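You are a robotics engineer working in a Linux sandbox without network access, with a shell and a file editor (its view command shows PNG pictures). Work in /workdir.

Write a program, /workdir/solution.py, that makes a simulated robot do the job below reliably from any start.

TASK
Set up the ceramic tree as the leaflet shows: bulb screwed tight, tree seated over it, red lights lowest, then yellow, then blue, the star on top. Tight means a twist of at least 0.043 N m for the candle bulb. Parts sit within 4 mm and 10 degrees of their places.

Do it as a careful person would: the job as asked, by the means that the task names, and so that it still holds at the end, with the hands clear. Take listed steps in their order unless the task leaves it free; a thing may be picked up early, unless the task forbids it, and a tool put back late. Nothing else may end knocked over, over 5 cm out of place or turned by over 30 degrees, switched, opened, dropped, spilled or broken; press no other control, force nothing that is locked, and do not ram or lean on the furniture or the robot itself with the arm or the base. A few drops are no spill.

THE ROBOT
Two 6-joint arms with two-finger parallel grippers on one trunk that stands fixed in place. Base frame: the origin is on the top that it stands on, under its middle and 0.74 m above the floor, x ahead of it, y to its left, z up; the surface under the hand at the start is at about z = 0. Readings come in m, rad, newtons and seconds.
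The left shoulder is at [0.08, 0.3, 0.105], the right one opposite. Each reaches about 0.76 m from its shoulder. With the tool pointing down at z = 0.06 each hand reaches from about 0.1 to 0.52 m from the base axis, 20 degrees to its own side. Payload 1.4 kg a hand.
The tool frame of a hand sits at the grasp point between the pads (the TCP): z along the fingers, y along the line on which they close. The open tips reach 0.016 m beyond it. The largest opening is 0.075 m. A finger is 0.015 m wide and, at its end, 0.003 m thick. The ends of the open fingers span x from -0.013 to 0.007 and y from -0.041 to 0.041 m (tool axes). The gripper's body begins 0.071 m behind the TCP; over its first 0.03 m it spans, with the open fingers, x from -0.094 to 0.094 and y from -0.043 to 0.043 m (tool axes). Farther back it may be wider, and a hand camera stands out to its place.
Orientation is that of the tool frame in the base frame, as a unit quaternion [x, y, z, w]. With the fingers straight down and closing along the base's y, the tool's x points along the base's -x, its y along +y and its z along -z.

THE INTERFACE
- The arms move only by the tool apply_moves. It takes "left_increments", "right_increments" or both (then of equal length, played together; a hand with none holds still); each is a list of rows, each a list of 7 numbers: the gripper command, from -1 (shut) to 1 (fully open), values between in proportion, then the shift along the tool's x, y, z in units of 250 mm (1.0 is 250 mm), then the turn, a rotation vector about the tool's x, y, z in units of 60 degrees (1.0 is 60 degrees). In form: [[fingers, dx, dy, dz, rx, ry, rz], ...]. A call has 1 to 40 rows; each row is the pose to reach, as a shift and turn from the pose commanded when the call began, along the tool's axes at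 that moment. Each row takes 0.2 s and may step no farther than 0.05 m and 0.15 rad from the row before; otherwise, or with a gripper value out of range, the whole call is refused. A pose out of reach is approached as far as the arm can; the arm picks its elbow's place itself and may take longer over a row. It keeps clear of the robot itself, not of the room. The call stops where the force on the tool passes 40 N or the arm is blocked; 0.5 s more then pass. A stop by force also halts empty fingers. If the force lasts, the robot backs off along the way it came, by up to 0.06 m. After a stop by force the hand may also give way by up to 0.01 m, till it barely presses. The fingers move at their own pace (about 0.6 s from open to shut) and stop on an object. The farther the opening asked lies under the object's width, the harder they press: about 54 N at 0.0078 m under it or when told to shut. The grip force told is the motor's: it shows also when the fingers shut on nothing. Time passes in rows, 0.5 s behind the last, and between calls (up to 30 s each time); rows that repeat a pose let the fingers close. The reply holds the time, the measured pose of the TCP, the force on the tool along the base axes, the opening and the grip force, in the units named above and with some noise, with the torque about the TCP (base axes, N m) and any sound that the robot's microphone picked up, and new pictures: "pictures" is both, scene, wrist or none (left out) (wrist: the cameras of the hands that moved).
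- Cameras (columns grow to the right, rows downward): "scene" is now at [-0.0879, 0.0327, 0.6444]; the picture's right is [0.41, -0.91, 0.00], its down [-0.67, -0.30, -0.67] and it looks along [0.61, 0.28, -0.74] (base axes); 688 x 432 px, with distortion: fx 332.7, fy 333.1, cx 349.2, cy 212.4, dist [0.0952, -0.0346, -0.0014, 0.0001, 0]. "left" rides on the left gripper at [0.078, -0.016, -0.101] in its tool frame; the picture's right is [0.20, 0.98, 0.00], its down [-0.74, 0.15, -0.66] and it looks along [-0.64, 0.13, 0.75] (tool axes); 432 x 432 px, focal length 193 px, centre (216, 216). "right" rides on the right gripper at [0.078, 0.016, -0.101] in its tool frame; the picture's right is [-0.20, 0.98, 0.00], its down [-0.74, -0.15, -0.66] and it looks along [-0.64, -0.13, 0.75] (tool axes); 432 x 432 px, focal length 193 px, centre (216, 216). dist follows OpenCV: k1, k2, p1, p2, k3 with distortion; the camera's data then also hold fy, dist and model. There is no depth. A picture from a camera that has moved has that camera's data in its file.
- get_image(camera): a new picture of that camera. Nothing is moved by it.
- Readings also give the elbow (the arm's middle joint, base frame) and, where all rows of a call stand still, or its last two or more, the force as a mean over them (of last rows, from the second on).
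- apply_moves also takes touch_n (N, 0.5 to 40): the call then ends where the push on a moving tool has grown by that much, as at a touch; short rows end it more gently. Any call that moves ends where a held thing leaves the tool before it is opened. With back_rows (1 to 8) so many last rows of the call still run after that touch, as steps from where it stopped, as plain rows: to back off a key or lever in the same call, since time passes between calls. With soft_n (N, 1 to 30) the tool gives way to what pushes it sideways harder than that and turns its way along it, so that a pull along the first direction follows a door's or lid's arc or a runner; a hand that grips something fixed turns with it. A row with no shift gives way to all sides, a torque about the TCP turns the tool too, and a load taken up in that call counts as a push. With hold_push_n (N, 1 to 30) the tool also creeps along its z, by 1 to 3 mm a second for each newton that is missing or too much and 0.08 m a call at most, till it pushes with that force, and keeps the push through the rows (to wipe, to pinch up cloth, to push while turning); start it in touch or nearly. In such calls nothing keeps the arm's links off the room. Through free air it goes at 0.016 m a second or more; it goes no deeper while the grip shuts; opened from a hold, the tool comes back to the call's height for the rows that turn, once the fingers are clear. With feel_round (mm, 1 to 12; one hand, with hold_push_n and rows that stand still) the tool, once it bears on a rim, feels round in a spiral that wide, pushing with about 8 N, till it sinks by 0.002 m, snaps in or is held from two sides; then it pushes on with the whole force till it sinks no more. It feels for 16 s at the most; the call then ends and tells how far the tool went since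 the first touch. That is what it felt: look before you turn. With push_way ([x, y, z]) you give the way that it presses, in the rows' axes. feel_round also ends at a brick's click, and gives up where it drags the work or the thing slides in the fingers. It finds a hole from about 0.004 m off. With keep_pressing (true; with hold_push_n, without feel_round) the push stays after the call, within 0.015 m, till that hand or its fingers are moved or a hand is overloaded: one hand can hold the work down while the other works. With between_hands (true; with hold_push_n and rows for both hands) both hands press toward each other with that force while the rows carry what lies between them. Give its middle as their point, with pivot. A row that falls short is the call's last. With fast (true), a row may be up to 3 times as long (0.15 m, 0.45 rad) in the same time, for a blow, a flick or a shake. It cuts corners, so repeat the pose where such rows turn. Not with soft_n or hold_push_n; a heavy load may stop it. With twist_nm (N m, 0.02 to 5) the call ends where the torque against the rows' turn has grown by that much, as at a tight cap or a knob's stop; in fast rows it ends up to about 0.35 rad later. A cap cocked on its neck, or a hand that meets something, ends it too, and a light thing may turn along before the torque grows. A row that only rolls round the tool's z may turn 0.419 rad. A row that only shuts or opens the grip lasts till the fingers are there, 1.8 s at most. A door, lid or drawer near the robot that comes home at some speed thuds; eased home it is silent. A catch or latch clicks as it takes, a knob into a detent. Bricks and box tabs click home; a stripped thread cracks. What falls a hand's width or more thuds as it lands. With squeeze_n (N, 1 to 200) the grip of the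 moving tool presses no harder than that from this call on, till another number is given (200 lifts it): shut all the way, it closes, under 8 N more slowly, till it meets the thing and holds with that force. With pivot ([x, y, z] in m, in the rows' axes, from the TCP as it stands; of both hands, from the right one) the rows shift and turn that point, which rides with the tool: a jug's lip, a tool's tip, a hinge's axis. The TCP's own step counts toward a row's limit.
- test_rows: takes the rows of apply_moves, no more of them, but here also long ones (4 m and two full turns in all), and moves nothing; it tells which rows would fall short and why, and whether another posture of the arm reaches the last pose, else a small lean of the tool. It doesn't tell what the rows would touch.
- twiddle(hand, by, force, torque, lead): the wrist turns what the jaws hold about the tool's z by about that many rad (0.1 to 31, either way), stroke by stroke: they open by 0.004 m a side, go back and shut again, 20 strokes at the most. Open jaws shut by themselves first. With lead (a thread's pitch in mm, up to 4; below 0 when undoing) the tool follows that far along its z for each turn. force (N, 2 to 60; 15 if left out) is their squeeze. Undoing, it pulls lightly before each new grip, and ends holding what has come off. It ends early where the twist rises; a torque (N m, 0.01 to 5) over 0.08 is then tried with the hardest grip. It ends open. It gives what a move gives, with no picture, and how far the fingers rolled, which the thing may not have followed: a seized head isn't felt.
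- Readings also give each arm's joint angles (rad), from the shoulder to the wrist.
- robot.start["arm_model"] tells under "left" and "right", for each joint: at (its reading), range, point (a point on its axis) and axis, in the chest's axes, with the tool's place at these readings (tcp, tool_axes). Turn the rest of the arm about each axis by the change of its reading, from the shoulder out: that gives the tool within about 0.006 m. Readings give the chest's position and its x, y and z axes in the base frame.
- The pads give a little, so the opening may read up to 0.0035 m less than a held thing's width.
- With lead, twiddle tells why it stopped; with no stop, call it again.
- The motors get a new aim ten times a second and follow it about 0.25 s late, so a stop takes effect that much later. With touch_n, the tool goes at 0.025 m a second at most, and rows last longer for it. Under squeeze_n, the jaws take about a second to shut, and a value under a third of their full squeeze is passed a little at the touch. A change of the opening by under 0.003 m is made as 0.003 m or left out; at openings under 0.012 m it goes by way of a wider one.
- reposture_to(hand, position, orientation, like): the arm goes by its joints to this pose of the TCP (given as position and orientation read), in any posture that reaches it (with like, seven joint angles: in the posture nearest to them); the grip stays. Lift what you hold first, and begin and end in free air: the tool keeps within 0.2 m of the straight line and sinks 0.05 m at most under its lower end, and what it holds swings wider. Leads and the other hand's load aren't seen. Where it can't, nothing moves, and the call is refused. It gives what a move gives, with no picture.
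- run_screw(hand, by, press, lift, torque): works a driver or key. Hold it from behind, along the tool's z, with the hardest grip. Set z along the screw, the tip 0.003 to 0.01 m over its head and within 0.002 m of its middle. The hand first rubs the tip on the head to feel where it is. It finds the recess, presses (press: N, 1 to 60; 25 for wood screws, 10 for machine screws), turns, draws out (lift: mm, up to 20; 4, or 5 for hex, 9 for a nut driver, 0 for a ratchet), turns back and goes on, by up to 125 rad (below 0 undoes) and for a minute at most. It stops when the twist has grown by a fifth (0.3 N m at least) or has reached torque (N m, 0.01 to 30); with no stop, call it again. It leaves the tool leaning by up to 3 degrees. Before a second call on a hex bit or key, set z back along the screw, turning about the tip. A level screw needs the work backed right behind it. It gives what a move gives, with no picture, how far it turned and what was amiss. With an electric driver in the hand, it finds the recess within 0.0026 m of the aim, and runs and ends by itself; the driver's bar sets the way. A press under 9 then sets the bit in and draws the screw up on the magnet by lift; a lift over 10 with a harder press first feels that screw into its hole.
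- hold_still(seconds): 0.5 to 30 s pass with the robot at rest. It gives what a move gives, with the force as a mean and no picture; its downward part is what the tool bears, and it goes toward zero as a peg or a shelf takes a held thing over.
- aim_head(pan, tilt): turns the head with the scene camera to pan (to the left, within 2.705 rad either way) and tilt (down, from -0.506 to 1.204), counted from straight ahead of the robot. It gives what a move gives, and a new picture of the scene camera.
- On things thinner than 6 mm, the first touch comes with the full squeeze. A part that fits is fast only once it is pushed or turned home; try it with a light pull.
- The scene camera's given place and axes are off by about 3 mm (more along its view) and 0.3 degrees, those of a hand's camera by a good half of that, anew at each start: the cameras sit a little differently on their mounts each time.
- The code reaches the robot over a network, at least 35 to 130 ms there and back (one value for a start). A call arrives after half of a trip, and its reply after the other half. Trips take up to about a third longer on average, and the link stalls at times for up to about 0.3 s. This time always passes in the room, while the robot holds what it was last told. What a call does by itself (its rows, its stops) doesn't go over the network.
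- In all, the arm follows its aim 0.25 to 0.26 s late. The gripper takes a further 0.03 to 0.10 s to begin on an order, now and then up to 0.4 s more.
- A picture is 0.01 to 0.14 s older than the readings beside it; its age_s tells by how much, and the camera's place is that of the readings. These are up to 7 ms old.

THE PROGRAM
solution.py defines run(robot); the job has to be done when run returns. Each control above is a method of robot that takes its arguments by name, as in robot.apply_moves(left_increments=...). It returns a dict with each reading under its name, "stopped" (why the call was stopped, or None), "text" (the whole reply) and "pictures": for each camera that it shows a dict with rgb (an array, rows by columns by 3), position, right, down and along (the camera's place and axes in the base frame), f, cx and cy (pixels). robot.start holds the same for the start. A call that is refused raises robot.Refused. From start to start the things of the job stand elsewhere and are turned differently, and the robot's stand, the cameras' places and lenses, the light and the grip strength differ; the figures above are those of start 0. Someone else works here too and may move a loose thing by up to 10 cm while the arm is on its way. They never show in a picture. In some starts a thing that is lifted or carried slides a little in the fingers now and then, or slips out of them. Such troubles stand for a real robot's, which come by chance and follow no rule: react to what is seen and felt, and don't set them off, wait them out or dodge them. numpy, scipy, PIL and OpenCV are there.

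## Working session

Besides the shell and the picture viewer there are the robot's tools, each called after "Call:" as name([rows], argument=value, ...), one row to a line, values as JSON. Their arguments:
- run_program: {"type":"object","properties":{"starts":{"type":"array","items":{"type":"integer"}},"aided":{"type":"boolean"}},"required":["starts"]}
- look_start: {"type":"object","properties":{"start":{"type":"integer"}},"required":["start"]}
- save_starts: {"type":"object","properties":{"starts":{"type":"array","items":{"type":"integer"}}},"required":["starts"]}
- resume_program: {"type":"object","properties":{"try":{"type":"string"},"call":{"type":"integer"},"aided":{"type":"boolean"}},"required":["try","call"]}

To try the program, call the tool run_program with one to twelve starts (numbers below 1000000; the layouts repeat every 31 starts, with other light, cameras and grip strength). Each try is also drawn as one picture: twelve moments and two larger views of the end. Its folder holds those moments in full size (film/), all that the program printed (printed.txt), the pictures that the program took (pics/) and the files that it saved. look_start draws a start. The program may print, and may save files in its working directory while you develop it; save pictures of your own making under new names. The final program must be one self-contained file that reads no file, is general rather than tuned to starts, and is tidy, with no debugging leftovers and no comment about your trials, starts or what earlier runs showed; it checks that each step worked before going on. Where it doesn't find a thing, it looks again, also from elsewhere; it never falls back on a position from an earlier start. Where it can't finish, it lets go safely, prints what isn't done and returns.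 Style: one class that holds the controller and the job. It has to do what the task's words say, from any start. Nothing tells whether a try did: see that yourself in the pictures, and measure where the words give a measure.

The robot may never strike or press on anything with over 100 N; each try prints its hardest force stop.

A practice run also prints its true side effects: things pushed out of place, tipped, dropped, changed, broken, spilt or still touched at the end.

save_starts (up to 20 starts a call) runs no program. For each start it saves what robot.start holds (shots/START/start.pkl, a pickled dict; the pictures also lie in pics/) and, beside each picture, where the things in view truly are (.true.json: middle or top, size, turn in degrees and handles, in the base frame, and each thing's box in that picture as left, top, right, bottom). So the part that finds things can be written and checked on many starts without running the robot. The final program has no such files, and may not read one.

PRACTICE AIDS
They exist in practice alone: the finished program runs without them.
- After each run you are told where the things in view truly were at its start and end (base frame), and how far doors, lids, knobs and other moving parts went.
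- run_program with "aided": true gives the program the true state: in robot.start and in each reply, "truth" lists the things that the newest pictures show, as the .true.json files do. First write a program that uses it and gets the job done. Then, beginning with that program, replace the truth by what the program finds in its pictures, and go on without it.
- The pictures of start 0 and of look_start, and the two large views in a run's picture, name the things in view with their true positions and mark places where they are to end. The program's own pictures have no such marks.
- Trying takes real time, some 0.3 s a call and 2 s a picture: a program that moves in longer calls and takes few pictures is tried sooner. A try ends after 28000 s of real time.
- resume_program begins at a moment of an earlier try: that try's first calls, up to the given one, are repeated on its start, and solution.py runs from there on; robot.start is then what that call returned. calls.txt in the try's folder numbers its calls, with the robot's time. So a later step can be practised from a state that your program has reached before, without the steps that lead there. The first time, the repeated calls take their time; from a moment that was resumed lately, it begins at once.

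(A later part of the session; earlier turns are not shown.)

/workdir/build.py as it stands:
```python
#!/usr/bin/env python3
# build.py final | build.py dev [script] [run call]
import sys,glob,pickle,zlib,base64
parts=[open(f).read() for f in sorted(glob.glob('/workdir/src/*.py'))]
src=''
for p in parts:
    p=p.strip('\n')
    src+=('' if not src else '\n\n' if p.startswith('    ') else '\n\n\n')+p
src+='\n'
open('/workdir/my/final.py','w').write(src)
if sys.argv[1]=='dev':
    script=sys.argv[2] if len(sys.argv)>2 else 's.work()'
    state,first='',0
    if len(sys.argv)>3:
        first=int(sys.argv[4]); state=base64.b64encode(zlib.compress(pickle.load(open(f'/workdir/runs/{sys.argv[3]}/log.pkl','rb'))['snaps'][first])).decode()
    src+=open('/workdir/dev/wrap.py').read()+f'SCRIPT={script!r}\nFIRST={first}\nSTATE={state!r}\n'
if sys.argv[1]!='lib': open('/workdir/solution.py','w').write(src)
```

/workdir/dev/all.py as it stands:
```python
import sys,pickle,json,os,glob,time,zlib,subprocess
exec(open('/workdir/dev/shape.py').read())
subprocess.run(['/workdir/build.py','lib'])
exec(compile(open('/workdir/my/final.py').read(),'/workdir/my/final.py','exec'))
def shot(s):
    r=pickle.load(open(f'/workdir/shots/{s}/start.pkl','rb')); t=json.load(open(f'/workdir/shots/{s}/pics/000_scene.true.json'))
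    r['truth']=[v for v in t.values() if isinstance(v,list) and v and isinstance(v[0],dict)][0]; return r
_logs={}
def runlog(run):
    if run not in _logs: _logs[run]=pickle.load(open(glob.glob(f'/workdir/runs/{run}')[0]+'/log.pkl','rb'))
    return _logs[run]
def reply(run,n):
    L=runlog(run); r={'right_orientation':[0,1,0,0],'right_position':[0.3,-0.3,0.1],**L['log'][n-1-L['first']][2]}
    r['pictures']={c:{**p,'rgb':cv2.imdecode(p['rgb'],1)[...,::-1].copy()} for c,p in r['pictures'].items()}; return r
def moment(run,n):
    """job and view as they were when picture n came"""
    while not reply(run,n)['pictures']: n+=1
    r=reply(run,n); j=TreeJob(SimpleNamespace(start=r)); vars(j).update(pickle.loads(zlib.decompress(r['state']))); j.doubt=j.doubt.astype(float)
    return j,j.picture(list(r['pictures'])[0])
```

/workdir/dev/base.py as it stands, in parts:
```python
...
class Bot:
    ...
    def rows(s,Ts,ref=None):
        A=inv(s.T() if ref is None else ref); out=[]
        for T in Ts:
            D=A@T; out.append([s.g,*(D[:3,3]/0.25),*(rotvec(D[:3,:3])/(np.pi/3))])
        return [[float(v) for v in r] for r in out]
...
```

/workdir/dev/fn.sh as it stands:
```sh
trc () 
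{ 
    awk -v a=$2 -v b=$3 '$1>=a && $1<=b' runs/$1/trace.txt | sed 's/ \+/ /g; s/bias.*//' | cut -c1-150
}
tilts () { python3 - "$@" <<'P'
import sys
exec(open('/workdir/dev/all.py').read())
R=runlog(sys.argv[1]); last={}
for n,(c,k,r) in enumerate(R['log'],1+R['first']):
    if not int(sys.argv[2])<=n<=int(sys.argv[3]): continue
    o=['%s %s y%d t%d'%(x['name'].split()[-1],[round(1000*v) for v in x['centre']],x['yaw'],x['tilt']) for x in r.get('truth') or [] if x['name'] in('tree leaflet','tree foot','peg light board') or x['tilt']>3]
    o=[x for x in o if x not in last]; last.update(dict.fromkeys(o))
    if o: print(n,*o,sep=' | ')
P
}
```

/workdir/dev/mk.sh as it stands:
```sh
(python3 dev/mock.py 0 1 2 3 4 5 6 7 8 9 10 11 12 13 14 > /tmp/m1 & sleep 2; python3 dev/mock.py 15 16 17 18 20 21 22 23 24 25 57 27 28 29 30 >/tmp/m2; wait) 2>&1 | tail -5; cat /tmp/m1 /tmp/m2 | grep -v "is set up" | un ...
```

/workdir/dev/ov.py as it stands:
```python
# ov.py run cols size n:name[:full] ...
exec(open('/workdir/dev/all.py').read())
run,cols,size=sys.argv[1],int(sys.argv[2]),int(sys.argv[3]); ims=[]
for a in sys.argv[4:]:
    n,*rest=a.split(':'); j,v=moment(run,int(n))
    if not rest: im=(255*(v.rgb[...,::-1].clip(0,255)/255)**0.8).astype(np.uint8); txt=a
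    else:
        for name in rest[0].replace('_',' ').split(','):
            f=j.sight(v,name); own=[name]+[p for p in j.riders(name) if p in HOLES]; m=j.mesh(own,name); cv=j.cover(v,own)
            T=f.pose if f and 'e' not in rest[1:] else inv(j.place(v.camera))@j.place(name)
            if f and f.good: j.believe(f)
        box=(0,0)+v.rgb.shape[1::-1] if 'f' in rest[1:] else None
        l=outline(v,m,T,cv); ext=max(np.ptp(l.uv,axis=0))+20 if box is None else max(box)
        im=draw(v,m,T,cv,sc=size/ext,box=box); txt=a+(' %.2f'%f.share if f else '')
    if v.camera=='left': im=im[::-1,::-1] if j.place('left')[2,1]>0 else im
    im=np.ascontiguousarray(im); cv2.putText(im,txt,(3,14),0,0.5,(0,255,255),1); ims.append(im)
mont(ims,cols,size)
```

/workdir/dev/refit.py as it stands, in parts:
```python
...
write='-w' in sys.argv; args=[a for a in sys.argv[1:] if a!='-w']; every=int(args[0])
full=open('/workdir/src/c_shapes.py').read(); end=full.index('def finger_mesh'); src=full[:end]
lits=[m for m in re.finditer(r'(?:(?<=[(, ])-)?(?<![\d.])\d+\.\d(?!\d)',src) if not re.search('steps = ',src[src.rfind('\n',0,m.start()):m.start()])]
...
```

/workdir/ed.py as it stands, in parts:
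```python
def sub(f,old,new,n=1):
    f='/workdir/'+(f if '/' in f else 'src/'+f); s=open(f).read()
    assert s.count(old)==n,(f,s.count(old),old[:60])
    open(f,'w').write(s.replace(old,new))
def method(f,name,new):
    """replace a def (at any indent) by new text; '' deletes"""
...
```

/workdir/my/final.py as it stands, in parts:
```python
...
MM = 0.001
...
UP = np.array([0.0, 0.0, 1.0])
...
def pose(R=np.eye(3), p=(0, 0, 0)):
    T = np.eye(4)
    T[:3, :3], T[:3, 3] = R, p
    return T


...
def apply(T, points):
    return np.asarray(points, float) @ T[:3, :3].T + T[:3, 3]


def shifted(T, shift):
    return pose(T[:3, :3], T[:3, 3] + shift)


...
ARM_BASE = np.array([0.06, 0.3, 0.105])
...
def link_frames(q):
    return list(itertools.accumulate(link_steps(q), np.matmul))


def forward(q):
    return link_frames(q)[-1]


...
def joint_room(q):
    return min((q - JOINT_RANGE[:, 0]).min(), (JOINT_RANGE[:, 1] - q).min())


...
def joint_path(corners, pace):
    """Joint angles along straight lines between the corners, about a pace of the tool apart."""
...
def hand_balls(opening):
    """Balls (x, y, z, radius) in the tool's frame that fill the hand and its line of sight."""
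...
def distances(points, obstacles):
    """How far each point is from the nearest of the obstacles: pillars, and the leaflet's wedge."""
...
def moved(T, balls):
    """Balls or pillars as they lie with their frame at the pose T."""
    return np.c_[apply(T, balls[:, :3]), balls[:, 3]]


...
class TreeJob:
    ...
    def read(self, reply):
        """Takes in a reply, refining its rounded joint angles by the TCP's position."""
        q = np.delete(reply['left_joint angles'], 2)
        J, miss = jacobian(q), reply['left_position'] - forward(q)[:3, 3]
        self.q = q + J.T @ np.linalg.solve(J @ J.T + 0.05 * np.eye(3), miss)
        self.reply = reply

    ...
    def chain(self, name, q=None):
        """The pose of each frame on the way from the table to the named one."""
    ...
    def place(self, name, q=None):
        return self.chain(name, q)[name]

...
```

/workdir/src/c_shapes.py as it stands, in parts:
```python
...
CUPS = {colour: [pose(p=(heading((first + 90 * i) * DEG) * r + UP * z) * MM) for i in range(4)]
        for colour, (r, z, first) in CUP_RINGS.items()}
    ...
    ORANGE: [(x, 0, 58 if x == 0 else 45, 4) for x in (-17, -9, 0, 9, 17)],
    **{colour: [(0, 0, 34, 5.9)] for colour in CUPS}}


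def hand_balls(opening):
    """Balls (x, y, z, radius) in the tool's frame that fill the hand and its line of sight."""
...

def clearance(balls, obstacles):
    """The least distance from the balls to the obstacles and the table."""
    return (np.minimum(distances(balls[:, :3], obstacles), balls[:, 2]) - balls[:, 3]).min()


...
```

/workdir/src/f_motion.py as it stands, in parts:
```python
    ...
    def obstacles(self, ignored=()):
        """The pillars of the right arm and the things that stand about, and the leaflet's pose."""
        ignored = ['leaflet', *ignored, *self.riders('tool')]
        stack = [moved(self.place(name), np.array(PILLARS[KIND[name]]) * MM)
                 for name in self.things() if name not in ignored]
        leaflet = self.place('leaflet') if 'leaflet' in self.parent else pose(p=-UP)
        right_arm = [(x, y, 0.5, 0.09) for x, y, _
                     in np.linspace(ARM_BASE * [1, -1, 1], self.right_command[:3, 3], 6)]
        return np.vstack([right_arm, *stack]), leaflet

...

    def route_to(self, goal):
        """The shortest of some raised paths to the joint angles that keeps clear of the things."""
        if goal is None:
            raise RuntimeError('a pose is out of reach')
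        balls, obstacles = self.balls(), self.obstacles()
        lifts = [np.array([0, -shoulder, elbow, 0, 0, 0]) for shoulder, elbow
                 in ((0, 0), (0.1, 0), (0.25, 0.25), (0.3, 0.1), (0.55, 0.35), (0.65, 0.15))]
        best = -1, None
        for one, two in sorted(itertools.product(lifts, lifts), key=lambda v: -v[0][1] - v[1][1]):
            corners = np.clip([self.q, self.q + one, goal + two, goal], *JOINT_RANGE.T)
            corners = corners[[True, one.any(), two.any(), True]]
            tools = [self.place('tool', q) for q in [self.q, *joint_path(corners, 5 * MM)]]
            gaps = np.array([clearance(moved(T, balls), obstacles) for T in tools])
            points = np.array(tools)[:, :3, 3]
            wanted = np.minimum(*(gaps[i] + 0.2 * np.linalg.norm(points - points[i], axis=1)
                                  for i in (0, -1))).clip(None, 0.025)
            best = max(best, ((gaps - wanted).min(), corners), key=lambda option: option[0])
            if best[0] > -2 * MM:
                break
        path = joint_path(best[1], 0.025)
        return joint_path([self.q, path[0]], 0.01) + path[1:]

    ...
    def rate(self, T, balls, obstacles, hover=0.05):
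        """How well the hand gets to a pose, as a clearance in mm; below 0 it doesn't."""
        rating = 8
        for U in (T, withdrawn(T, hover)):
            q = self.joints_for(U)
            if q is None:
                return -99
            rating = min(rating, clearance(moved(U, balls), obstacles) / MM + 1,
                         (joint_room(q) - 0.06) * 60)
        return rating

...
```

```bash
cd /workdir; cat > /tmp/q.py <<'P'
exec(open('/workdir/dev/all.py').read())
np.set_printoptions(precision=3,suppress=True,linewidth=200)
r7=shot(7); qr=np.delete(r7['right_joint angles'],2); FR=[shifted(F,[0,-0.6,0]) for F in link_frames(qr)]
print('right',[F[:3,3] for F in FR], 'cam',apply(FR[6],[.078,.016,-.101]))
pil=np.array([(x,y,.5,.09) for x,y,_ in np.linspace(ARM_BASE*[1,-1,1],r7['right_position'],6)]); ob=(pil,pose(p=-UP))
for run in ('033_start224','034_start224','034_start255'):
    R=runlog(run); rows=[]
    for n,(c,k,r) in enumerate(R['log'],1):
        F=link_frames(r['q']); b=moved(F[6],hand_balls(0.012)); cl=(distances(b[:,:3],ob)-b[:,3]).min()
        hit=any('reach' in x or 'leant' in x for x in r)
        rows.append((cl,hit,n,F))
    sel=[x for x in rows if x[1]][:5]; seen=[]
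    for x in sorted([x for x in rows if not x[1]],key=lambda x:x[0]):
        if all(abs(x[2]-y[2])>12 for y in sel+seen) and len(seen)<4 and not (run[2]=='3' and x[2]>360): seen.append(x)
    for cl,hit,n,F in sel+seen: print(run[:3],n,'HIT' if hit else 'ok ','cl %.0f'%(cl*1000),'j4',F[3][:3,3],'j5',F[4][:3,3],'tcp',F[6][:3,3],'cam',apply(F[6],[.078,-.016,-.101]))
    del _logs[run]
P
python3 /tmp/q.py; grep -m2 "saw leaflet" runs/034_start237/trace.txt | cut -c1-140; . dev/fn.sh; trc 034_start227 208 226 | cut -c1-120;  trc 034_start234 22 28 | cut -c1-120
```

```text
right [array([ 0.06 , -0.3  ,  0.105]), array([ 0.08 , -0.304,  0.105]), array([ 0.188, -0.327,  0.345]), array([ 0.433, -0.38 ,  0.37 ]), array([ 0.433, -0.38 ,  0.296]), array([ 0.433, -0.38 ,  0.296]), array([ 0.388, -0.38 ,  0.13 ])] cam [ 0.311 -0.364  0.231]
033 374 HIT cl -27 j4 [ 0.226 -0.107  0.341] j5 [ 0.233 -0.125  0.269] tcp [ 0.33  -0.128  0.127] cam [ 0.216 -0.185  0.145]
033 375 HIT cl -27 j4 [ 0.226 -0.107  0.341] j5 [ 0.233 -0.125  0.269] tcp [ 0.33  -0.128  0.127] cam [ 0.216 -0.185  0.145]
033 377 HIT cl -27 j4 [ 0.226 -0.107  0.341] j5 [ 0.233 -0.125  0.269] tcp [ 0.33  -0.128  0.127] cam [ 0.216 -0.185  0.145]
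033 378 HIT cl -27 j4 [ 0.226 -0.107  0.341] j5 [ 0.233 -0.125  0.269] tcp [ 0.33  -0.128  0.127] cam [ 0.216 -0.185  0.145]
033 380 HIT cl -27 j4 [ 0.226 -0.107  0.341] j5 [ 0.233 -0.125  0.269] tcp [ 0.33  -0.128  0.127] cam [ 0.216 -0.185  0.145]
033 209 ok  cl 40 j4 [ 0.301 -0.023  0.321] j5 [ 0.318 -0.045  0.252] tcp [ 0.376 -0.057  0.091] cam [ 0.262 -0.095  0.135]
033 160 ok  cl 40 j4 [ 0.301 -0.024  0.325] j5 [ 0.317 -0.046  0.256] tcp [ 0.376 -0.056  0.095] cam [ 0.261 -0.095  0.139]
033 195 ok  cl 40 j4 [0.358 0.035 0.322] j5 [0.38  0.015 0.254] tcp [ 0.379 -0.051  0.095] cam [0.392 0.073 0.127]
033 138 ok  cl 41 j4 [ 0.3   -0.022  0.327] j5 [ 0.317 -0.044  0.259] tcp [ 0.377 -0.056  0.098] cam [ 0.262 -0.095  0.141]
034 334 HIT cl -4 j4 [ 0.236 -0.091  0.342] j5 [ 0.242 -0.104  0.269] tcp [ 0.327 -0.098  0.12 ] cam [ 0.216 -0.158  0.144]
034 347 HIT cl -3 j4 [ 0.237 -0.091  0.341] j5 [ 0.243 -0.104  0.268] tcp [ 0.327 -0.097  0.118] cam [ 0.215 -0.157  0.142]
034 393 HIT cl -5 j4 [ 0.239 -0.092  0.341] j5 [ 0.245 -0.105  0.269] tcp [ 0.327 -0.098  0.118] cam [ 0.216 -0.158  0.143]
034 515 HIT cl -2 j4 [ 0.234 -0.085  0.334] j5 [ 0.244 -0.107  0.264] tcp [ 0.33  -0.112  0.115] cam [ 0.21  -0.151  0.136]
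034 516 HIT cl -1 j4 [ 0.234 -0.085  0.333] j5 [ 0.244 -0.107  0.263] tcp [ 0.33  -0.112  0.115] cam [ 0.209 -0.15   0.136]
034 764 ok  cl -1 j4 [ 0.289 -0.049  0.354] j5 [ 0.31  -0.081  0.291] tcp [ 0.382 -0.106  0.137] cam [ 0.258 -0.119  0.167]
034 407 ok  cl 3 j4 [ 0.234 -0.083  0.332] j5 [ 0.243 -0.102  0.261] tcp [ 0.328 -0.103  0.112] cam [ 0.212 -0.152  0.135]
034 429 ok  cl 5 j4 [ 0.236 -0.085  0.304] j5 [ 0.243 -0.102  0.232] tcp [ 0.327 -0.1    0.082] cam [ 0.211 -0.149  0.105]
034 532 ok  cl 8 j4 [ 0.224 -0.052  0.323] j5 [ 0.239 -0.086  0.259] tcp [ 0.327 -0.107  0.112] cam [ 0.199 -0.114  0.128]
034 320 ok  cl 15 j4 [ 0.215 -0.029  0.31 ] j5 [ 0.236 -0.071  0.253] tcp [ 0.333 -0.108  0.116] cam [ 0.204 -0.103  0.121]
034 654 ok  cl 26 j4 [0.242 0.003 0.38 ] j5 [ 0.27  -0.044  0.329] tcp [ 0.369 -0.089  0.196] cam [ 0.241 -0.071  0.196]
034 95 ok  cl 40 j4 [ 0.314 -0.02   0.325] j5 [ 0.331 -0.041  0.256] tcp [ 0.39  -0.051  0.095] cam [ 0.276 -0.092  0.139]
034 140 ok  cl 41 j4 [ 0.315 -0.019  0.322] j5 [ 0.332 -0.04   0.253] tcp [ 0.391 -0.049  0.092] cam [ 0.277 -0.091  0.136]
2  saw leaflet sh 0.43 n 310 sur 3.1  [-12.6  -5.4   8.3   0.6   1.1  16.3] at [ 617.4 -207.1    5.3] yaw156 err
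208 move 4 by [-0.6 -0. 1.9] err [0. 0.2 2.6] 
209 move 4 by [0. 0.2 2.6] err [-0.5 0.2 0.8] 
210 saw tree sh 0.51 n 748 sur 0.6 [-0.4 0.3 0.5 0. 0. 0.1] at [675. 40.1 -0. ] err
210 > shut tree t=449
212 move 8 by [0. 0. 0.] err [ 0.6 0.4 -2.2] 
213 move 5 by [-0.3 -0.7 17.9] err [ 1.5 -0.5 8.1] 
214 move 4 by [ 1.4 -0.6 8.1] err [ 0.7 -0.8 5.4] 
215 saw tree sh 0.53 n 727 sur 0.6 [-0.1 -0.2 0.3 -0.1 0. 0.2] at [671.3 39.5 14.6] err
216 saw foot sh 0.93 n 129 sur 0.4 [-0.8 -0.4 1.2 -0. -0.1 -0. ] at [512. 171.4 -0. ] err
216 saw tree sh 0.81 n 184 sur 2.2 [-2.1 3.3 -4.1 0.5 0.5 0.1] at [668. 42.3 12.2] err
217 TEXT ['stopped in row 5 (left hand): the held thing left the tool; the commanded pose is now the measured one']
217 SETBACK seat_tree the arm stopped: stopped in row 5 (left hand): the held thing left the tool; the commanded pose is
217 > recover t=461
217 > let_go t=461
218 move 3 by [0. 0. 0.] err [-0.5 -0.2 -1.3] 
220 move 12 by [-18. 8.5 45.2] err [-2.2 0.7 8.9] 
221 sight scene tree BAD sh 0.30 n 319 sur 0.6 [-3.1 2.7 0.3 0.1 0.1 -2.8]
221 saw tree sh 0.80 n 338 sur 3.6 [-24.5 -28.3 -1.8 0. -0. -33.4] at [662. 47.5 0. ] err
221 > survey t=468
221 > travel t=468
222 move 23 by [-396.2 231.4 -92.1] err [4.7 0.2 8.3] 
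223 saw leaflet sh 0.66 n 355 sur 0.7 [ 3.4 -2.2 3.4 -0.1 -0.1 -0. ] at [ 601.7 -304.2 -0.6] yaw-170 err
223 saw board sh 0.81 n 390 sur 0.5 [ 0.3 -0.1 0.5 0. 0. -0.1] at [328.4 77.1 0. ] err
223 saw foot sh 0.93 n 155 sur 0.3 [-0.9 -0.3 1.1 -0. -0. -0. ] at [510.4 171.6 -0. ] err
223 saw tree sh 0.78 n 337 sur 0.5 [ 0. -2. -1.5 0. 0. 0.1] at [662.3 47.8 0. ] err
224 saw board sh 0.83 n 513 sur 0.8 [ 0.2 -2. 0.5 -0. -0. 0. ] at [328.3 77.4 0. ] err
224 saw foot sh 0.89 n 143 sur 1.2 [-2.3 0.9 1.4 -0.1 -0.1 -0. ] at [510.1 171.8 0. ] err
224 saw tree sh 0.74 n 127 sur 1.2 [-1.3 -1.3 -1.9 0.1 -0.1 -0.1] at [662. 47.4 -0. ] err
224 > seat_tree t=477
224 > fetch_tree t=477
224 > close_in tree t=477
224 > travel tree t=477
225 move 18 by [ 333.8 -160.2 21.9] err [ 0.9 -2.6 -8. ] 
226 saw tree sh 0.71 n 354 sur 0.8 [-1. 0.3 -0.8 0.1 -0. 0.1] at [662. 47.4 -0. ] err
22 move 11 by [-20.7 31.2 -0.8] err [-1.7 5.6 -1. ] 
23 saw foot sh 0.81 n 489 sur 0.3 [-0.4 0.4 0. 0.1 -0.1 0.8] at [523.2 30.9 0.1] err
24 move 12 by [-22.8 32.8 -1.2] err [-0.2 2.4 -1.2] 
25 saw foot sh 0.78 n 483 sur 0.6 [-0.3 0.1 -0.1 -0. 0.1 -3.3] at [500.6 61.6 0. ] err
26 TEXT ['stopped in row 11 (left hand): the held thing left the tool; the commanded pose is now the measured one']
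26 SETBACK drag the arm stopped: stopped in row 11 (left hand): the held thing left the tool; the commanded pose is now 
26 > recover t=50
26 > let_go t=50
27 move 3 by [0. 0. 0.] err [-0.5 0.6 -1.8] 
```

```bash
cd /workdir; cat > /tmp/e.py <<'P'
from ed import *
sub('c_shapes.py','''    **{colour: [(0, 0, 34, 5.9)] for colour in CUPS}}
''','''    **{colour: [(0, 0, 34, 5.9)] for colour in CUPS}}
# The motor that stands out from the wrist, as a ball on the fifth link.
WRIST_MOTOR = np.array([[0, 0, 65, 45]]) * MM
''')
sub('f_motion.py','''        right_arm = [(x, y, 0.5, 0.09) for x, y, _
                     in np.linspace(ARM_BASE * [1, -1, 1], self.right_command[:3, 3], 6)]
''','''        ends = ARM_BASE * [1, -1, 1], apply(self.right_command, (-0.05, 0, 0))
        right_arm = [(x, y, 0.5, 0.075) for x, y, _ in np.linspace(*ends, 8)]
''')
sub('f_motion.py','''    def route_to(self, goal):''','''    def gap(self, q, balls, obstacles):
        """The clearance of the hand and the wrist at these joint angles."""
        frames = self.chain('tool', q)
        balls = np.vstack([moved(frames['tool'], balls), moved(frames[4], WRIST_MOTOR)])
        return (np.minimum(distances(balls[:, :3], obstacles), balls[:, 2]) - balls[:, 3]).min()

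    def route_to(self, goal):''')
sub('f_motion.py','''            tools = [self.place('tool', q) for q in [self.q, *joint_path(corners, 5 * MM)]]
            gaps = np.array([clearance(moved(T, balls), obstacles) for T in tools])
            points = np.array(tools)[:, :3, 3]
''','''            path = [self.q, *joint_path(corners, 5 * MM)]
            gaps = np.array([self.gap(q, balls, obstacles) for q in path])
            points = np.array([forward(q)[:3, 3] for q in path])
''')
sub('f_motion.py','''            rating = min(rating, clearance(moved(U, balls), obstacles) / MM + 1,
                         (joint_room(q) - 0.06) * 60)
''','''            rating = min(rating, self.gap(q, balls, obstacles) / MM + 1,
                         (joint_room(q) - 0.06) * 60)
''')
method('c_shapes.py','clearance','')
P
PYTHONPATH=/workdir python3 /tmp/e.py; grep -n "clearance(" src/*; grep "saw leaflet" runs/*_start{20,51,237}/trace.txt | cut -c1-150; grep -h "leaflet" runs/*_start{20,51}/*.txt | grep -v saw | head -3 | cut -c1-200; python3 dev/ov.py 034_start237 1 688 2:leaflet
```

```text
runs/034_start237/trace.txt:2  saw leaflet sh 0.43 n 310 sur 3.1  [-12.6  -5.4   8.3   0.6   1.1  16.3] at [ 617.4 -207.1    5.3] yaw156 err
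2  sight scene leaflet BAD sh 0.14 n 368 sur 2.6  [-7.8 17.4  2.4  0.1  0.1 12. ]
2  sight scene leaflet BAD sh 0.16 n 328 sur 2.1  [  1.8 -20.6   2.9  -0.1  -0.1  -6.4]
2  sight scene leaflet BAD sh 0.14 n 353 sur 2.6  [-8.5 16.1  6.7  0.1  0.3 10.9]Traceback (most recent call last):
  File "/workdir/dev/ov.py", line 9, in <module>
    f=j.sight(v,name); own=[name]+[p for p in j.riders(name) if p in HOLES]; m=j.mesh(own,name); cv=j.cover(v,own)
  File "/workdir/my/final.py", line 904, in sight
    expected = inv(self.place(view.camera)) @ self.place(name)
                                              ~~~~~~~~~~^^^^^^
  File "/workdir/my/final.py", line 824, in place
    return self.chain(name, q)[name]
           ~~~~~~~~~~^^^^^^^^^
  File "/workdir/my/final.py", line 816, in chain
    while self.parent[names[0]] is not None:
          ~~~~~~~~~~~^^^^^^^^^^
KeyError: 'leaflet'
```

View /workdir/runs/034_start237/film.png

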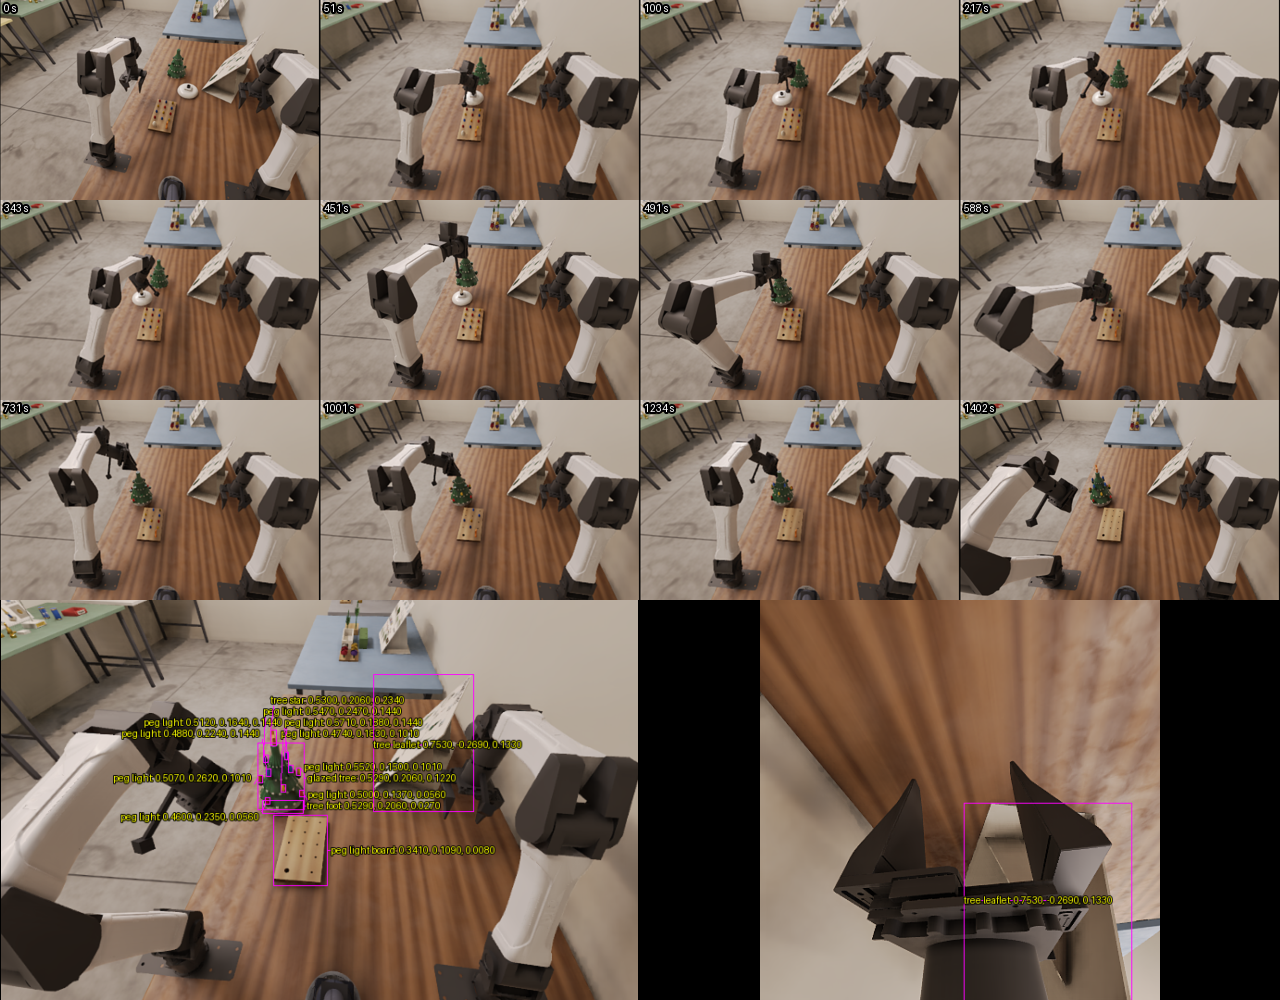

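```bash
cd /workdir; ALL=1 timeout 570 bash dev/mk.sh | sed 's/screw58:119 //g; s/foot([^)]*) //; s/cup([^)]*) //g; s/\/[45][0-9]//g' | cut -c1-170
```

```text
0 r0.575>0.489 r0.747>0.667 tree(az0,p19,e1.03) r4 r2 r1 T-71 r1 y4 y4 y2 T-71 y2 b3 b2 b2 T72 b2 st
1 r0.572>0.468 r0.740>0.680 tree(az0,p20,e0.90) r4 r4 r1 T-71 r2 y4 y4 y2 T54 y2 b4 b4 b2 b1 star0,
2 r0.590>0.469 r0.764>0.664 tree(az0,p19,e1.05) r4 r4 r1 T-71 r3 y4 y4 y2 T72 y2 b3 b3 b2 T-71 b2 st
3 r0.567>0.479 r0.745>0.665 tree(az0,p19,e1.04) r4 r4 r1 T-72 r2 y4 y4 y2 T72 y2 b3 b2 b2 T-72 b2 s
4 r0.582>0.470 r0.754>0.674 tree(az0,p19,e0.96) r4 r4 T71 r4 T72 r3 y4 y4 y2 T-71 y2 b4 b3 b1 b0 st
5 r0.556>0.476 r0.756>0.676 tree(az0,p19,e0.94) r4 r2 r1 T-72 r1 y4 y4 y2 T-71 y2 b3 b2 b2 T72 b2 st
6 r0.592>0.472 r0.741>0.661 tree(az0,p19,e1.08) r4 r2 r1 T-72 r1 y4 y4 y2 T-71 y2 b3 b3 b2 T72 b2 s
7 r0.593>0.471 r0.765>0.665 tree(az0,p19,e1.05) r4 r3 T-72 r4 T-71 r4 y4 y2 y2 T72 y2 b3 b3 b2 T72 b2
8 r0.591>0.472 r0.763>0.663 tree(az0,p19,e1.06) r4 r4 r1 T-72 r1 y4 y4 y2 y0 b3 b2 b2 T-71 b2 star0,4
9 r0.566>0.470 r0.781>0.661 tree(az0,p19,e1.08) r4 r4 r0 T-71 r4 y4 y4 y2 T72 y2 b3 b3 b2 b1 star0,42
10 r0.598>0.469 r0.763>0.663 tree(az0,p20,e1.06) r4 r4 r1 T-72 r2 y4 y4 y1 T54 y2 b3 b3 b2 b1 star0
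11 r0.565>0.470 r0.732>0.672 tree(az0,p19,e0.98) r4 r4 r0 T-71 r4 y4 y4 y2 T72 y2 b3 b3 b2 b1 star0,4
12 r0.589>0.469 r0.780>0.672 tree(az0,p19,e0.98) r4 r4 r1 T-72 r1 y4 y4 y1 T-54 y2 b4 b4 b2 b1 star0,
13 r0.578>0.472 r0.785>0.750 r0.750>0.670 tree(az0,p19,e1.00) r4 r3 r1 T-72 r1 y4 y4 y2 T-71 y
14 r0.565>0.469 r0.772>0.672 tree(az0,p19,e0.97) r4 r4 r1 T-72 r1 y4 y4 y1 T-53 y2 b4 b3 b2 b1 star0
15 r0.595>0.470 r0.739>0.679 tree(az0,p19,e0.90) r4 r3 r1 T-72 r1 y4 y4 y2 T-54 y2 b3 b3 b2 b1 star
16 r0.567>0.470 r0.722>0.662 tree(az0,p20,e1.07) r4 r3 r1 T-72 r1 y4 y4 y2 T-53 y2 b3 b3 b1 b1 star
17 r0.597>0.470 r0.756>0.676 tree(az0,p19,e0.94) r4 r3 r1 T-72 r1 y4 y4 y2 T-54 y2 b4 b3 b2 b1 star0,
18 r0.575>0.470 r0.716>0.676 tree(az0,p19,e0.93) r4 r1 r1 T-71 r1 y4 y4 y2 T-71 y2 b3 b3 b2 T72 b2 
20 r0.594>0.489 r0.722>0.662 tree(az0,p19,e1.07) r4 r4 T72 r4 T72 r2 y4 y4 y2 T-71 y2 b3 b2 b2 T72 b2/4
21 r0.583>0.472 r0.786>0.666 tree(az0,p19,e1.04) r4 r2 r1 T-71 r1 y4 y4 y2 T-71 y2 b3 b3 b2 T72 b2 s
22 r0.571>0.472 r0.802>0.677 tree(az0,p19,e0.93) r4 r1 r1 T-72 r1 y4 y4 y2 T-71 y2 b3 b3 b2 b1 star0,
23 r0.579>0.470 r0.747>0.667 tree(az0,p19,e1.03) r4 r4 r1 T-72 r3 y4 y4 y2 T72 y2 b3 b3 b2 T-72 b2 s
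24 r0.591>0.469 r0.769>0.669 tree(az0,p19,e1.01) r4 r4 T-71 r4 T-71 r3 y4 y4 y2 T72 y2 b4 b3 b1 T-71 b2/
25 r0.590>0.470 r0.774>0.666 tree(az0,p19,e1.03) r4 r4 r1 T-72 r1 y4 y4 y2 y1 b3 b2 b2 T71 b1 star0
57 r0.583>0.472 r0.765>0.665 tree(az0,p19,e1.04) r4 r4 r1 T-71 r2 y4 y4 y2 T54 y2 b3 b3 b1 b1 star0
27 r0.596>0.468 r0.738>0.678 tree(az0,p20,e0.91) r4 r4 T-71 r4 T-71 r2 y4 y4 y2 T72 y2 b4 b2 b2 T-71 b
28 r0.589>0.470 r0.732>0.678 tree(az0,p19,e0.92) r4 r4 r1 T-72 r2 y4 y4 y2 T54 y2 b4 b3 b2 b1 star-19
29 r0.580>0.471 r0.725>0.665 tree(az0,p19,e1.04) r4 r4 r1 T-71 r3 y4 y4 y2 T72 y2 b3 b3 b2 T-71 b2 
30 r0.577>0.467 r0.751>0.671 tree(az0,p19,e0.99) r4 r4 r1 T-72 r1 y4 y4 y1 y1 b3 b2 b2 T71 b2 star0,
```

```bash
cd /workdir; grep -H "SETBACK" runs/0{1[5-9],2,3}*/trace.txt | sed 's/runs\///; s/\/trace.txt//; s/the arm stopped: //; s/; the commanded.*//; s/SETBACK //' | grep -v "start224" | grep -v -E "start(19|50|81|112):" | cut -c1-130; ls runs | wc -l
```

```text
015_start8:140 screw_bulb the bulb is not seen where it should be
017_start8:493 pick the board is not seen where it should be
018_start1:26 close_in the tree is not seen where it should be
018_start1:32 close_in the tree is not seen where it should be
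018_start1:38 close_in the tree is not seen where it should be
018_start1:44 close_in the tree is not seen where it should be
018_start1:50 close_in the tree is not seen where it should be
018_start2:300 insert the red light 1 does not go in
018_start2:343 insert the red light 1 does not go in
018_start2:402 insert the red light 1 does not go in
018_start2:447 insert the red light 1 does not go in
018_start3:436 insert the red light 2 does not go in
018_start3:666 travel a pose is out of reach
018_start8:325 insert the red light 1 does not go in
019_start10:46 close_in a pose is out of reach
019_start5:136 pick the red light 3 is not seen where it should be
019_start6:42 close_in the tree is not seen where it should be
020_start11:358 travel the tree has moved
020_start11:395 insert the tree is not seen where it should be
020_start11:408 insert the tree is not seen where it should be
020_start11:421 insert the tree is not seen where it should be
020_start11:434 insert the tree is not seen where it should be
020_start13:298 insert the tree is not seen where it should be
020_start13:311 insert the tree is not seen where it should be
020_start13:324 insert the tree is not seen where it should be
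020_start13:337 insert the tree is not seen where it should be
020_start13:350 insert the tree is not seen where it should be
020_start16:298 insert the tree is not seen where it should be
020_start16:306 travel the tree has moved
020_start16:314 travel the tree has moved
020_start16:322 travel the tree has moved
020_start16:330 travel the tree has moved
020_start18:6 close_in the foot is not seen where it should be
020_start18:337 turn_tree the tree is not seen where it should be
020_start18:359 travel the tree has moved
020_start18:372 insert the tree is not seen where it should be
020_start18:786 pick the board is not seen where it should be
020_start20:435 insert the yellow light 1 is not seen where it should be
020_start20:695 travel a pose is out of reach
020_start20:700 travel a pose is out of reach
020_start20:705 travel a pose is out of reach
020_start20:710 travel a pose is out of reach
022_start0:184 travel the tree has moved
022_start11:6 close_in the foot is not seen where it should be
022_start23:6 close_in the foot is not seen where it should be
023_start33:58 close_in a pose is out of reach
023_start36:599 turn_tree the tree is not seen where it should be
023_start44:338 insert the tree is not seen where it should be
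023_start44:352 insert the tree is not seen where it should be
023_start44:396 insert the tree is not seen where it should be
023_start44:418 insert the tree is not seen where it should be
023_start44:463 insert the tree is not seen where it should be
023_start44:485 set_light the red light 2 needs a new grip
023_start51:508 insert the yellow light 4 is not seen where it should be
023_start57:345 insert the tree is not seen where it should be
023_start57:361 insert the tree is not seen where it should be
023_start57:392 close_in the tree is not seen where it should be
023_start57:409 close_in the tree is not seen where it should be
023_start57:584 insert the yellow light 2 is not seen where it should be
023_start57:699 insert the yellow light 3 is not seen where it should be
023_start57:713 insert the yellow light 3 is not seen where it should be
023_start57:722 insert the yellow light 3 is not seen where it should be
023_start57:736 insert the yellow light 3 is not seen where it should be
023_start57:745 insert the yellow light 3 is not seen where it should be
023_start57:759 insert the yellow light 3 is not seen where it should be
023_start57:762 insert the yellow light 3 is not seen where it should be
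025_start102:6 close_in the foot is not seen where it should be
025_start103:51 close_in a pose is out of reach
025_start103:73 close_in a pose is out of reach
025_start103:99 close_in the tree is not seen where it should be
025_start103:100 recover stopped in row 13 (left hand): the arm was blocked
025_start103:121 close_in a pose is out of reach
025_start57:6 close_in the foot is not seen where it should be
027_start214:569 close_in a pose is out of reach
033_start205:479 close_in the yellow light 2 has moved or leans
033_start205:487 close_in the yellow light 2 has moved or leans
033_start222:6 close_in the foot is not seen where it should be
033_start236:436 close_in the yellow light 2 has moved or leans
033_start236:473 close_in the yellow light 1 has moved or leans
034_start227:217 seat_tree stopped in row 5 (left hand): the held thing left the tool
034_start234:26 drag stopped in row 11 (left hand): the held thing left the tool
119
```

```bash
cd /workdir; cat > /tmp/q.py <<'P'
exec(open('/workdir/dev/all.py').read())
for run,ns in (('034_start227',[*range(210,219),*range(236,248)]),('034_start234',range(16,29))):
    R=runlog(run)
    for n in ns:
        r=R['log'][n-1][2]
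        print(n,r['time'],r['left_position'],r['left_contact_force'],r['left_grip_width'],r['left_finger_force'],(r['stopped'] or '')[:20],[k for k in r if 'heard' in k])
P
python3 /tmp/q.py; python3 dev/ov.py 034_start227 3 400 210 215 221
```

```text
210 449.2 [0.6843, 0.0386, 0.154] [-1.5, 0.4, -0.4] 0.0445 0.1  []
211 451.5 [0.6841, 0.0386, 0.1538] [-2.4, 0.2, -0.1] 0.0234 58.0  []
212 453.9 [0.6835, 0.0382, 0.1559] [-1.6, 0.6, -4.2] 0.0234 58.2  []
213 455.7 [0.6818, 0.038, 0.1658] [3.1, -1.4, -4.3] 0.0234 58.1  []
214 457.3 [0.6826, 0.0382, 0.1684] [1.4, -1.1, -4.6] 0.0234 57.4  []
215 458.1 [0.6826, 0.0382, 0.1684] [2.8, 0.0, -4.4] 0.0234 58.2  []
216 459.2 [0.6826, 0.0382, 0.1684] [2.5, -0.4, -4.2] 0.0234 58.1  []
217 461.2 [0.6811, 0.0407, 0.2586] [0.5, 0.7, 0.3] 0.0 42.9 stopped in row 5 (le []
218 462.6 [0.6818, 0.0409, 0.26] [0.0, -0.3, 0.1] 0.0 43.0  []
236 493.6 [0.6548, 0.053, 0.2015] [0.6, -0.9, 0.7] 0.0451 0.0  []
237 495.9 [0.6646, 0.0483, 0.1735] [-1.4, 0.3, -0.3] 0.0451 0.2  []
238 496.7 [0.6646, 0.0483, 0.1735] [-0.6, 0.4, 0.5] 0.0451 0.0  []
239 498.8 [0.6715, 0.0453, 0.1561] [-1.4, -0.7, 0.6] 0.0451 0.1  []
240 500.4 [0.6721, 0.0447, 0.1544] [-0.5, -0.2, 0.9] 0.0451 0.2  []
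241 501.2 [0.6721, 0.0447, 0.1544] [-0.7, 0.6, 0.8] 0.0451 0.0  []
242 502.9 [0.6723, 0.0453, 0.1543] [0.8, -0.6, 0.8] 0.0234 57.6  []
243 505.4 [0.6734, 0.0447, 0.1558] [0.7, 0.1, -3.9] 0.0234 57.8  []
244 507.4 [0.6726, 0.0446, 0.165] [-2.3, 1.2, -5.4] 0.0234 57.8  []
245 509.0 [0.6742, 0.0443, 0.1702] [-1.6, 0.2, -4.8] 0.0234 58.1  []
246 509.9 [0.6742, 0.0443, 0.1702] [-0.3, -0.1, -5.2] 0.0234 58.3  []
247 510.8 [0.6742, 0.0443, 0.1702] [-0.2, 0.7, -4.8] 0.0234 58.3  []
16 31.2 [0.5677, -0.0136, 0.0559] [0.5, -0.3, -1.2] 0.0449 0.0  []
17 32.7 [0.5684, -0.0136, 0.058] [-1.0, 0.0, -0.7] 0.0449 0.0  []
18 33.5 [0.5684, -0.0136, 0.058] [-1.9, 1.0, -0.9] 0.0449 0.1  []
19 35.1 [0.5688, -0.0132, 0.061] [1.7, -1.0, 0.6] 0.0211 55.0  []
20 38.3 [0.5488, 0.0101, 0.0616] [1.3, -2.8, -3.2] 0.0207 55.4  []
21 39.0 [0.5487, 0.01, 0.0614] [3.2, -4.1, -2.8] 0.0207 55.0  []
22 42.2 [0.5296, 0.0356, 0.0616] [4.0, -4.5, -2.3] 0.0203 55.6  []
23 42.9 [0.5296, 0.0356, 0.0616] [4.1, -5.1, -2.6] 0.0203 55.0  []
24 46.3 [0.5072, 0.0659, 0.0616] [3.0, -4.2, -3.1] 0.0203 55.3  []
25 47.1 [0.5072, 0.0659, 0.0616] [3.4, -4.8, -2.2] 0.0203 54.9  []
26 49.9 [0.4866, 0.1065, 0.0628] [2.0, -0.9, 0.0] 0.0 38.1 stopped in row 11 (l []
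27 51.2 [0.4872, 0.1058, 0.0645] [-5.0, 2.1, -1.4] 0.0 36.9  []
28 52.8 [0.4884, 0.1086, 0.065] [-0.2, 0.4, -1.4] 0.0121 0.1  []
```

View /workdir/my/m.jpg

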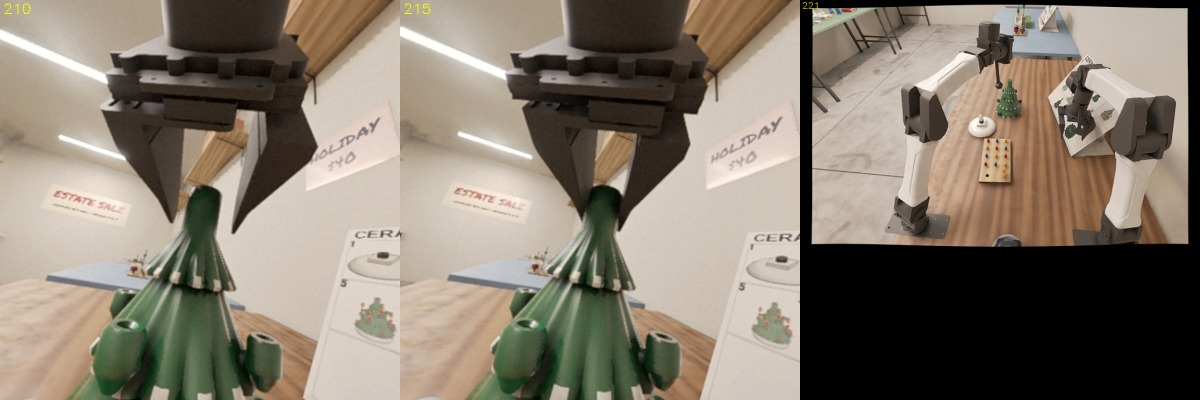

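```bash
cd /workdir; ./build.py dev; awk 'length>100' my/final.py; python3 -c "import ast;ast.parse(open('solution.py').read())"; grep -n "WRIST_MOTOR\|hindrance" solution.py
```

```text
203:def hindrance(reply):
429:WRIST_MOTOR = np.array([[0, 0, 65, 45]]) * MM
1047:            if reason := hindrance(self.reply):
1056:        if reason := hindrance(self.reply):
1129:        balls = np.vstack([moved(frames['tool'], balls), moved(frames[4], WRIST_MOTOR)])
```

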